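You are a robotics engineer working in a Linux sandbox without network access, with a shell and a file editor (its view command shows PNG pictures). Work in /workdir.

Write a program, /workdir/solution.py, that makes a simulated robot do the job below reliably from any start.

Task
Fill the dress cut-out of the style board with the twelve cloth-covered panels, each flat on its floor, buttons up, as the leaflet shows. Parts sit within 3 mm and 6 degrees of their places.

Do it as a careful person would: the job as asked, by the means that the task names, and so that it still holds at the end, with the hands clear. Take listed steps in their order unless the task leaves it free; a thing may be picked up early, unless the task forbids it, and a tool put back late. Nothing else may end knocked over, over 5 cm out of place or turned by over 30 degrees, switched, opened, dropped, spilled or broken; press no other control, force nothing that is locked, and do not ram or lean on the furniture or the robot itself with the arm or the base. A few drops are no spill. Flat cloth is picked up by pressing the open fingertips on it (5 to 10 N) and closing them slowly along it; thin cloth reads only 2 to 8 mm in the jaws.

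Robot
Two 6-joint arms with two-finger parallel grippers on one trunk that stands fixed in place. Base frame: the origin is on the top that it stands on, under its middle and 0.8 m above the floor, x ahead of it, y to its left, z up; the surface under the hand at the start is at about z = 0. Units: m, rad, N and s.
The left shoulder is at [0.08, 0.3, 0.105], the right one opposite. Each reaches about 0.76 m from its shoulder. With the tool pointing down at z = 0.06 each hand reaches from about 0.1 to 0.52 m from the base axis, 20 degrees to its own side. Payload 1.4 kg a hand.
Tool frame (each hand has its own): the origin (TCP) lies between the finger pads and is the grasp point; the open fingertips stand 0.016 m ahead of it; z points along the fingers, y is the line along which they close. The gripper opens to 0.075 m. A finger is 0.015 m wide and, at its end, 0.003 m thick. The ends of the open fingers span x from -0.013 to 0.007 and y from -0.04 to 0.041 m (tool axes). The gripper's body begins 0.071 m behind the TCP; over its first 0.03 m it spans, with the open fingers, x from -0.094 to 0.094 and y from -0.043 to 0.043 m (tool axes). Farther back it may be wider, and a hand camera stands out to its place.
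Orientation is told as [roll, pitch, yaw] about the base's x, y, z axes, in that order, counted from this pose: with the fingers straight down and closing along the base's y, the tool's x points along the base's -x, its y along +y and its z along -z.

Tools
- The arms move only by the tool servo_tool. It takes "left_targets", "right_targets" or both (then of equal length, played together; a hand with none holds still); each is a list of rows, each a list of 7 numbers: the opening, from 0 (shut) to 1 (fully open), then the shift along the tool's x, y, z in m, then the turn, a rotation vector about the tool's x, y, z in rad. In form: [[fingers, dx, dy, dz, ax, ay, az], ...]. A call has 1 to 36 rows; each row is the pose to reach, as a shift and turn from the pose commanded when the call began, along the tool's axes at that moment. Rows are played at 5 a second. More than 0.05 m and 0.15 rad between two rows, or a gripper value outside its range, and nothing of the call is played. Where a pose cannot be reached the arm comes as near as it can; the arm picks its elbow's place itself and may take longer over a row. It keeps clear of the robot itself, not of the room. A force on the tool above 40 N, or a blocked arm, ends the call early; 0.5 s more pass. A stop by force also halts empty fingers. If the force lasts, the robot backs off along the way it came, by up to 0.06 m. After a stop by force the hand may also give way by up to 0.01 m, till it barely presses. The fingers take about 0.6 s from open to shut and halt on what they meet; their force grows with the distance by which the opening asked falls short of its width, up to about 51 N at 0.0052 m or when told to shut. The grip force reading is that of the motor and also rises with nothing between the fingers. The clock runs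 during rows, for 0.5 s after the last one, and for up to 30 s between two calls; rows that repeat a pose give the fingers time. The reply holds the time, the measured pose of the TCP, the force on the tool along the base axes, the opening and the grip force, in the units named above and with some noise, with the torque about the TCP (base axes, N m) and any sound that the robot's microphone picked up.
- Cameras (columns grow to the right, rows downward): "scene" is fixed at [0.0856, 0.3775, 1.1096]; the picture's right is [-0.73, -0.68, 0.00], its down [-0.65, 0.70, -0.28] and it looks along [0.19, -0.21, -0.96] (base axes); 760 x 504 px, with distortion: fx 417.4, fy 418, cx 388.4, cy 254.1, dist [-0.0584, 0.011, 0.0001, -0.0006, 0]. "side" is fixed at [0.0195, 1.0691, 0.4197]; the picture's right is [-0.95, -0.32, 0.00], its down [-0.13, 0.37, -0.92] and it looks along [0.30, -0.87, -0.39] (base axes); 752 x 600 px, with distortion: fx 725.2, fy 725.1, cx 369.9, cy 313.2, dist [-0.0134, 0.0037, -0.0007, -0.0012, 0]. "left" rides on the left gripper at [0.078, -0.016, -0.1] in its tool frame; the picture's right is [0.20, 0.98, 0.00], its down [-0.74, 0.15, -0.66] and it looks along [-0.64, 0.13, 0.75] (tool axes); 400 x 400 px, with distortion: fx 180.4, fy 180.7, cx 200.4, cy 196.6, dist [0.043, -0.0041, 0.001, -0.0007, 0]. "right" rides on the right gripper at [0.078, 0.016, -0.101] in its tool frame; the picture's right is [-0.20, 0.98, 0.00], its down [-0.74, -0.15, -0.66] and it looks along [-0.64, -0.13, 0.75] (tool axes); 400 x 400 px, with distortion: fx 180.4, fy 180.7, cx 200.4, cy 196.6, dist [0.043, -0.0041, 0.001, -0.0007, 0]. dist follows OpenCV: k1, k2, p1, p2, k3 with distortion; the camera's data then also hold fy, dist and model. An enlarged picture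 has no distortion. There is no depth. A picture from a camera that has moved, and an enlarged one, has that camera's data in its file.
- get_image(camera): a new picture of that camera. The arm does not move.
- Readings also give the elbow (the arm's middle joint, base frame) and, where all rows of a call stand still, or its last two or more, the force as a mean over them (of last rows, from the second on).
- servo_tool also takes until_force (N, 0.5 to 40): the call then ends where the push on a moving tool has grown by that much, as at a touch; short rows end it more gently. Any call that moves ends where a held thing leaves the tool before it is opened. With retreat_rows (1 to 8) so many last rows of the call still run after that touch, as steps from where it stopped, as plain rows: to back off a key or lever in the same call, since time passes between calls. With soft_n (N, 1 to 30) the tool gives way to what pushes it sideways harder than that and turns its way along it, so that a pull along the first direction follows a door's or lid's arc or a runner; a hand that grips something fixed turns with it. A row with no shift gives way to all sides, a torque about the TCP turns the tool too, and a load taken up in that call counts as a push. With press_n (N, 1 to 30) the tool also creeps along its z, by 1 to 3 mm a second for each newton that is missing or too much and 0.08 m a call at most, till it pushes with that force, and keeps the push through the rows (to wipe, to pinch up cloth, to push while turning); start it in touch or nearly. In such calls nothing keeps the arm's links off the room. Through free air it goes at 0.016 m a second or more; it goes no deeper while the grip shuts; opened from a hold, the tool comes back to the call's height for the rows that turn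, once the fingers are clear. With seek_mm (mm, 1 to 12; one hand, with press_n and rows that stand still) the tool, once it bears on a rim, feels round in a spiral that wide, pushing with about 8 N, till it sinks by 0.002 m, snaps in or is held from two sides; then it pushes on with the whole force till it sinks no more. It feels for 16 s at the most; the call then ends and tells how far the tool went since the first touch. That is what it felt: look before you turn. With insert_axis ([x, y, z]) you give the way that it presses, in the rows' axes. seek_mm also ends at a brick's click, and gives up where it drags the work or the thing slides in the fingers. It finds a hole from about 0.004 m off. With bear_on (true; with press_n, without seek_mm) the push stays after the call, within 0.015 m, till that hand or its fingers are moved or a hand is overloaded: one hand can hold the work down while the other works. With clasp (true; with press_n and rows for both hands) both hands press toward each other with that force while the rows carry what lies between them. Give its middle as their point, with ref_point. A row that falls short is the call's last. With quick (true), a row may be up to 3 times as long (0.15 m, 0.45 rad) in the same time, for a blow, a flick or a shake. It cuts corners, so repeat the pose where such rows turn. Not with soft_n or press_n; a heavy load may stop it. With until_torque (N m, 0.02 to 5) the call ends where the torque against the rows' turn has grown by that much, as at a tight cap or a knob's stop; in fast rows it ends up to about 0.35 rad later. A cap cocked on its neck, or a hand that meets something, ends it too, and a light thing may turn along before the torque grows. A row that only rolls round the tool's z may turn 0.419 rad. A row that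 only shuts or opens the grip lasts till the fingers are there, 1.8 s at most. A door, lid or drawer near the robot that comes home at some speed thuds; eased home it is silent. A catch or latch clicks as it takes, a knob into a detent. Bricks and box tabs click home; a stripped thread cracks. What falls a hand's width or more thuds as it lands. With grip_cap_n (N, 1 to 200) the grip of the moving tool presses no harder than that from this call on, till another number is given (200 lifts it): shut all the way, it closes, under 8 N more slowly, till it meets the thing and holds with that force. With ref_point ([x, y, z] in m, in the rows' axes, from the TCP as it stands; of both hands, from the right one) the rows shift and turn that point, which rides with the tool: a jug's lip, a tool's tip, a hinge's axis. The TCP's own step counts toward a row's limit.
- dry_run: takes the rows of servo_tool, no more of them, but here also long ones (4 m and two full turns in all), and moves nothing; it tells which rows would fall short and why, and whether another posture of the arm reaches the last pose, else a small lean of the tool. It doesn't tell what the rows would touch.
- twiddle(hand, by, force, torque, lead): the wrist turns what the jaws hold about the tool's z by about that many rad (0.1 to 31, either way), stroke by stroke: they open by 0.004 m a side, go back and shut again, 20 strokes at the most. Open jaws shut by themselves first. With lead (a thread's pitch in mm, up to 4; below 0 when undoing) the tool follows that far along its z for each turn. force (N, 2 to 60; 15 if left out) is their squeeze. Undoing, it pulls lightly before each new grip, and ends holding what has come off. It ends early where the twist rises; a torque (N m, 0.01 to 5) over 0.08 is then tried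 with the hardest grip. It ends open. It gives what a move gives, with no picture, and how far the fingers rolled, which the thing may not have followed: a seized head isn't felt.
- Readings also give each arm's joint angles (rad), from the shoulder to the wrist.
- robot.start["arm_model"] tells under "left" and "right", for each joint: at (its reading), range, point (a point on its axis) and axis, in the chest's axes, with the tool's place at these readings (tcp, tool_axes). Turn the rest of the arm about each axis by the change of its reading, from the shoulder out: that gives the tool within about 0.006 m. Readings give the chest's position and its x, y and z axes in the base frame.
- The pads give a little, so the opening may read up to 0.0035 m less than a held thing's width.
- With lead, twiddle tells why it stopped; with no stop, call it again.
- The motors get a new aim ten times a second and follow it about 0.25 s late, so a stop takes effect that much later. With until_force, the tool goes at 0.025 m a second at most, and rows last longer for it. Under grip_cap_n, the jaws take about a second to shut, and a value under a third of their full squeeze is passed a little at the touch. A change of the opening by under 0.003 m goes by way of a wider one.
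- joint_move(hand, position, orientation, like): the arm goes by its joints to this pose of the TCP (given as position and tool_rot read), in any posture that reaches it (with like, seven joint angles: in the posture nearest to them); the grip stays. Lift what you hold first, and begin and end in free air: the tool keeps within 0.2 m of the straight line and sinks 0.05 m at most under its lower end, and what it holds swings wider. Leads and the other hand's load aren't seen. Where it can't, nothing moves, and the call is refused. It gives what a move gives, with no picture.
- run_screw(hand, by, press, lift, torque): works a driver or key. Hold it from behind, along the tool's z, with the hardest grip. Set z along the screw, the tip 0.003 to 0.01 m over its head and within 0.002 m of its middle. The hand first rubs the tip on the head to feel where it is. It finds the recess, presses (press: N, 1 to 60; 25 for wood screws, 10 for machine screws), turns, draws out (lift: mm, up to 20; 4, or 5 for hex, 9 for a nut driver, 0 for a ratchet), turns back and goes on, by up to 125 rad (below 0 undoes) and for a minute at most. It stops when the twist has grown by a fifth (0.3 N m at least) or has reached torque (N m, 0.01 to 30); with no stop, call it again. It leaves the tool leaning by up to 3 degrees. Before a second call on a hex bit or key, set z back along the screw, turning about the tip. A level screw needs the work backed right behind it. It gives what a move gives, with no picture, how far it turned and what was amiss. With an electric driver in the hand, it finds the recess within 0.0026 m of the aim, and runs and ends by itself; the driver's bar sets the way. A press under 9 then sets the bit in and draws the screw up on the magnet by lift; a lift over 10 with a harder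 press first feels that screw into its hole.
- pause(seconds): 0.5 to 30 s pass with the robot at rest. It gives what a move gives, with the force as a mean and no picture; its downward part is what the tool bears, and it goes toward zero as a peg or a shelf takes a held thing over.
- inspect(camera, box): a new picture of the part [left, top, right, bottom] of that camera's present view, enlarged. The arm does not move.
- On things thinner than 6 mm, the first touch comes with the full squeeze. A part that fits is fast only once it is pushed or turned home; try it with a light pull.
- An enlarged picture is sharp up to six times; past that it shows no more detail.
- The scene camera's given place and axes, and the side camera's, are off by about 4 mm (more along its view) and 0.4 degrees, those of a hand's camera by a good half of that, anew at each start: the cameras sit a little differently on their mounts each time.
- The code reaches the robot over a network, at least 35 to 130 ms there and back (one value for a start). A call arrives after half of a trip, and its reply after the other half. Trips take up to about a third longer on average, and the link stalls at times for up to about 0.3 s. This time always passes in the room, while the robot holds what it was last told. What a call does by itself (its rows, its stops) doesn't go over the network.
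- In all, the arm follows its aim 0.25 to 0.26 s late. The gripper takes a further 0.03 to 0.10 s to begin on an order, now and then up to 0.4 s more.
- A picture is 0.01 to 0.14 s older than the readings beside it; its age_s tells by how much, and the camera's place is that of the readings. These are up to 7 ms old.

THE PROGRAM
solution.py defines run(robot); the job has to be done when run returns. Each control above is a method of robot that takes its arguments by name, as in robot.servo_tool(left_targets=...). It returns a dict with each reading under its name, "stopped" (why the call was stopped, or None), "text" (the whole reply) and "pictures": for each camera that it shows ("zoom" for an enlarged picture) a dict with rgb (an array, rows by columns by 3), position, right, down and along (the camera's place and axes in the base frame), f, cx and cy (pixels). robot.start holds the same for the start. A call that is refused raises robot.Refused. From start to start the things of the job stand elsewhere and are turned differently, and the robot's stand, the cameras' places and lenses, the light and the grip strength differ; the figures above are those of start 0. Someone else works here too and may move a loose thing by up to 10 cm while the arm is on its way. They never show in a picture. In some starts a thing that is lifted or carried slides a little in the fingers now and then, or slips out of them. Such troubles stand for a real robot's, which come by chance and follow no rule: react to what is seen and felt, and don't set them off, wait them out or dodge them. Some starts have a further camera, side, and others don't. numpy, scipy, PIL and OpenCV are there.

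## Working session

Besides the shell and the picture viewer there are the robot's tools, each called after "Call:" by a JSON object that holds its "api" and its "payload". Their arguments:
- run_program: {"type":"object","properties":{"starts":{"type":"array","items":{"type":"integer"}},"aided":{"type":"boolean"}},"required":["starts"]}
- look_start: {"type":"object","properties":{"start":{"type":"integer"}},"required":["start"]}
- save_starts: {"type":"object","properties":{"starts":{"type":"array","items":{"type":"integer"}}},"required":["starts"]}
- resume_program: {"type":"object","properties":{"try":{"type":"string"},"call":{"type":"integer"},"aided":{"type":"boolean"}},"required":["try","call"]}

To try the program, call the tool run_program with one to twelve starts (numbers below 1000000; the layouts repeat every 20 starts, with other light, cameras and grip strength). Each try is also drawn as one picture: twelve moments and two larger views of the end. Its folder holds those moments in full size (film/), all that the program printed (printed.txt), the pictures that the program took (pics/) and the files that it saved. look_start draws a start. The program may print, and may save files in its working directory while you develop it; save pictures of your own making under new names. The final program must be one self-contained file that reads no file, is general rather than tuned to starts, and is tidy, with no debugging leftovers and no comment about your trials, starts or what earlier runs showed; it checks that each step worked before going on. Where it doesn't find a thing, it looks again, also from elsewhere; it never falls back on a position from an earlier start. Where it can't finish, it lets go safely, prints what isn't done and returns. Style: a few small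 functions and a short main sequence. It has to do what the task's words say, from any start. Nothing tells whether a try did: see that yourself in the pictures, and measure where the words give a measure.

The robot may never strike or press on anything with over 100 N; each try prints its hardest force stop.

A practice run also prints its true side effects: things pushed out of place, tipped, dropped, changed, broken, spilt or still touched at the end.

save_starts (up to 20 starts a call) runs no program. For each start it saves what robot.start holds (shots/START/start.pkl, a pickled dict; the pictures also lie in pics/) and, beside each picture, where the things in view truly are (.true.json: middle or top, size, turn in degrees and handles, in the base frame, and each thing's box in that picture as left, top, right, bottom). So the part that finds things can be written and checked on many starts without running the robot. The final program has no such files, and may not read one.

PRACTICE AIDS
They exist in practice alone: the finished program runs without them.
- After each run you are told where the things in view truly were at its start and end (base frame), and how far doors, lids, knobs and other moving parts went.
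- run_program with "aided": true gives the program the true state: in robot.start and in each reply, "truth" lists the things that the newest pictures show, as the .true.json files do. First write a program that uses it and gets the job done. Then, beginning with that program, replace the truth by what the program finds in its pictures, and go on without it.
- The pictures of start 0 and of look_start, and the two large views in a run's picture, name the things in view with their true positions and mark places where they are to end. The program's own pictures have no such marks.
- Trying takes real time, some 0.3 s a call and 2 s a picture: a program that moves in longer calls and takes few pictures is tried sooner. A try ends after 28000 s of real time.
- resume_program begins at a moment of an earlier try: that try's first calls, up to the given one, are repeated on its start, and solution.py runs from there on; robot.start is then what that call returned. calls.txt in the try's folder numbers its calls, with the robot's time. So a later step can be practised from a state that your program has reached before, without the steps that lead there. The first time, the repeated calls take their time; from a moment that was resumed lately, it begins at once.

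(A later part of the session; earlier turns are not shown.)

View /workdir/runs/034_start80039/film.png

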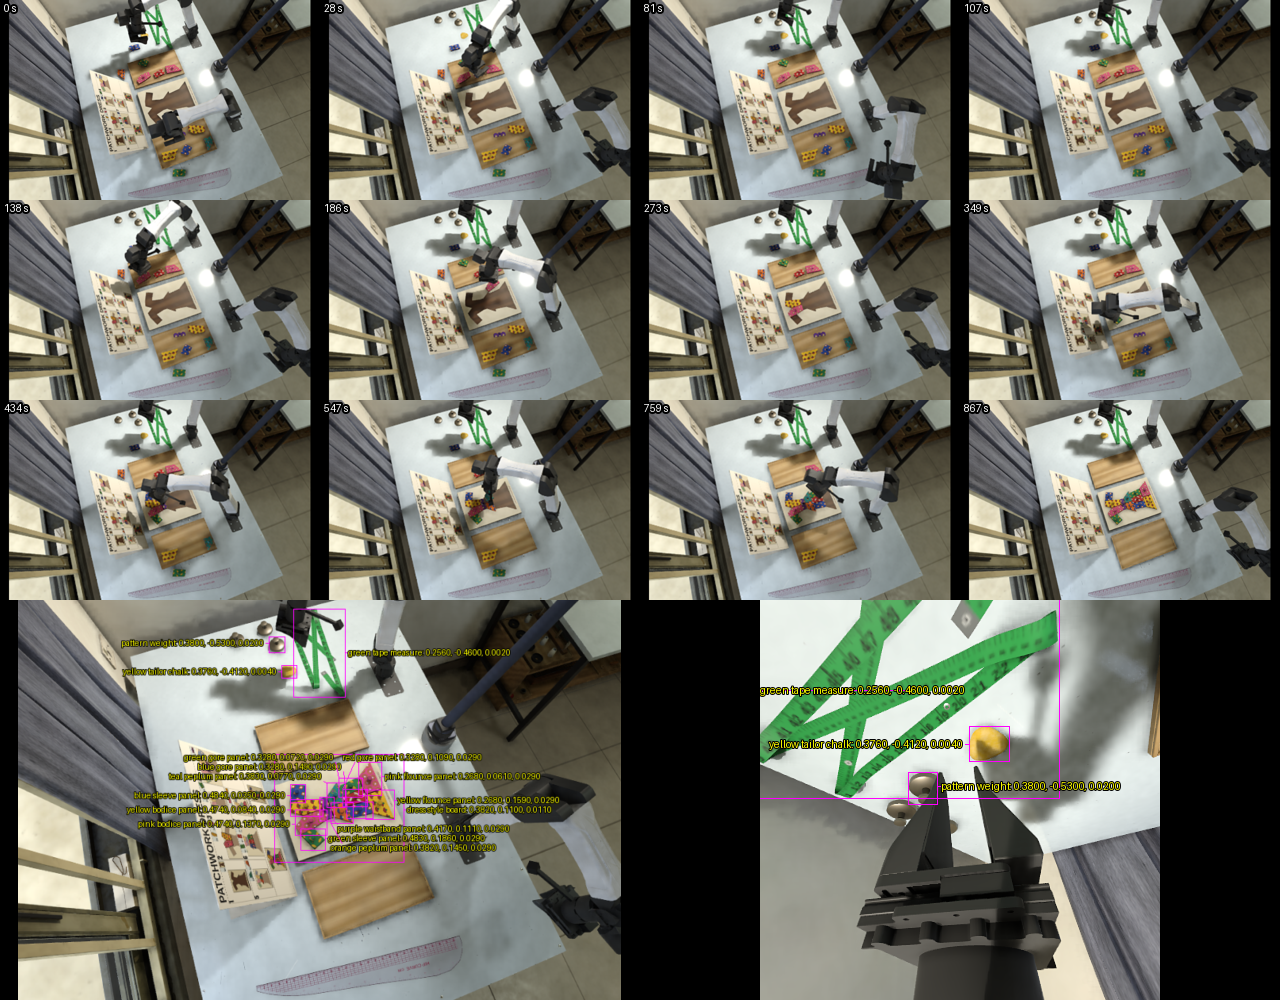

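```bash
cd /workdir && for d in runs/033_* runs/034_*; do echo "== $d $(md5sum < $d/solution.py | cut -c1-8)"; cat $d/printed.txt | cut -c1-200; done; grep -nE "open\(|truth|pickle|imwrite|np\.save|np\.load" solution.py
```

```text
== runs/033_start14703 029fab4d
All twelve panels sit in the cut-out.
== runs/033_start25924 029fab4d
All twelve panels sit in the cut-out.
== runs/033_start36145 029fab4d
All twelve panels sit in the cut-out.
== runs/033_start47366 029fab4d
blue sleeve: it needs another grasp where it lies now
All twelve panels sit in the cut-out.
== runs/033_start58587 029fab4d
All twelve panels sit in the cut-out.
== runs/033_start69808 029fab4d
green sleeve: it doesn't show between the fingers
green sleeve: it needs another grasp where it lies now
All twelve panels sit in the cut-out.
== runs/033_start70029 029fab4d
purple waistband: it needs another grasp where it lies now
orange peplum: it needs another grasp where it lies now
All twelve panels sit in the cut-out.
== runs/033_start71240 029fab4d
red gore: it needs another grasp where it lies now
All twelve panels sit in the cut-out.
== runs/033_start83561 029fab4d
All twelve panels sit in the cut-out.
== runs/033_start92382 029fab4d
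purple waistband: it doesn't show between the fingers
purple waistband: it needs another grasp where it lies now
All twelve panels sit in the cut-out.
== runs/034_start13692 029fab4d
All twelve panels sit in the cut-out.
== runs/034_start24813 029fab4d
yellow flounce: it needs another grasp where it lies now
All twelve panels sit in the cut-out.
== runs/034_start35034 029fab4d
All twelve panels sit in the cut-out.
== runs/034_start46255 029fab4d
All twelve panels sit in the cut-out.
== runs/034_start57476 029fab4d
All twelve panels sit in the cut-out.
== runs/034_start68697 029fab4d
All twelve panels sit in the cut-out.
== runs/034_start79818 029fab4d
All twelve panels sit in the cut-out.
== runs/034_start80039 029fab4d
All twelve panels sit in the cut-out.
== runs/034_start81250 029fab4d
All twelve panels sit in the cut-out.
== runs/034_start92471 029fab4d
All twelve panels sit in the cut-out.
```

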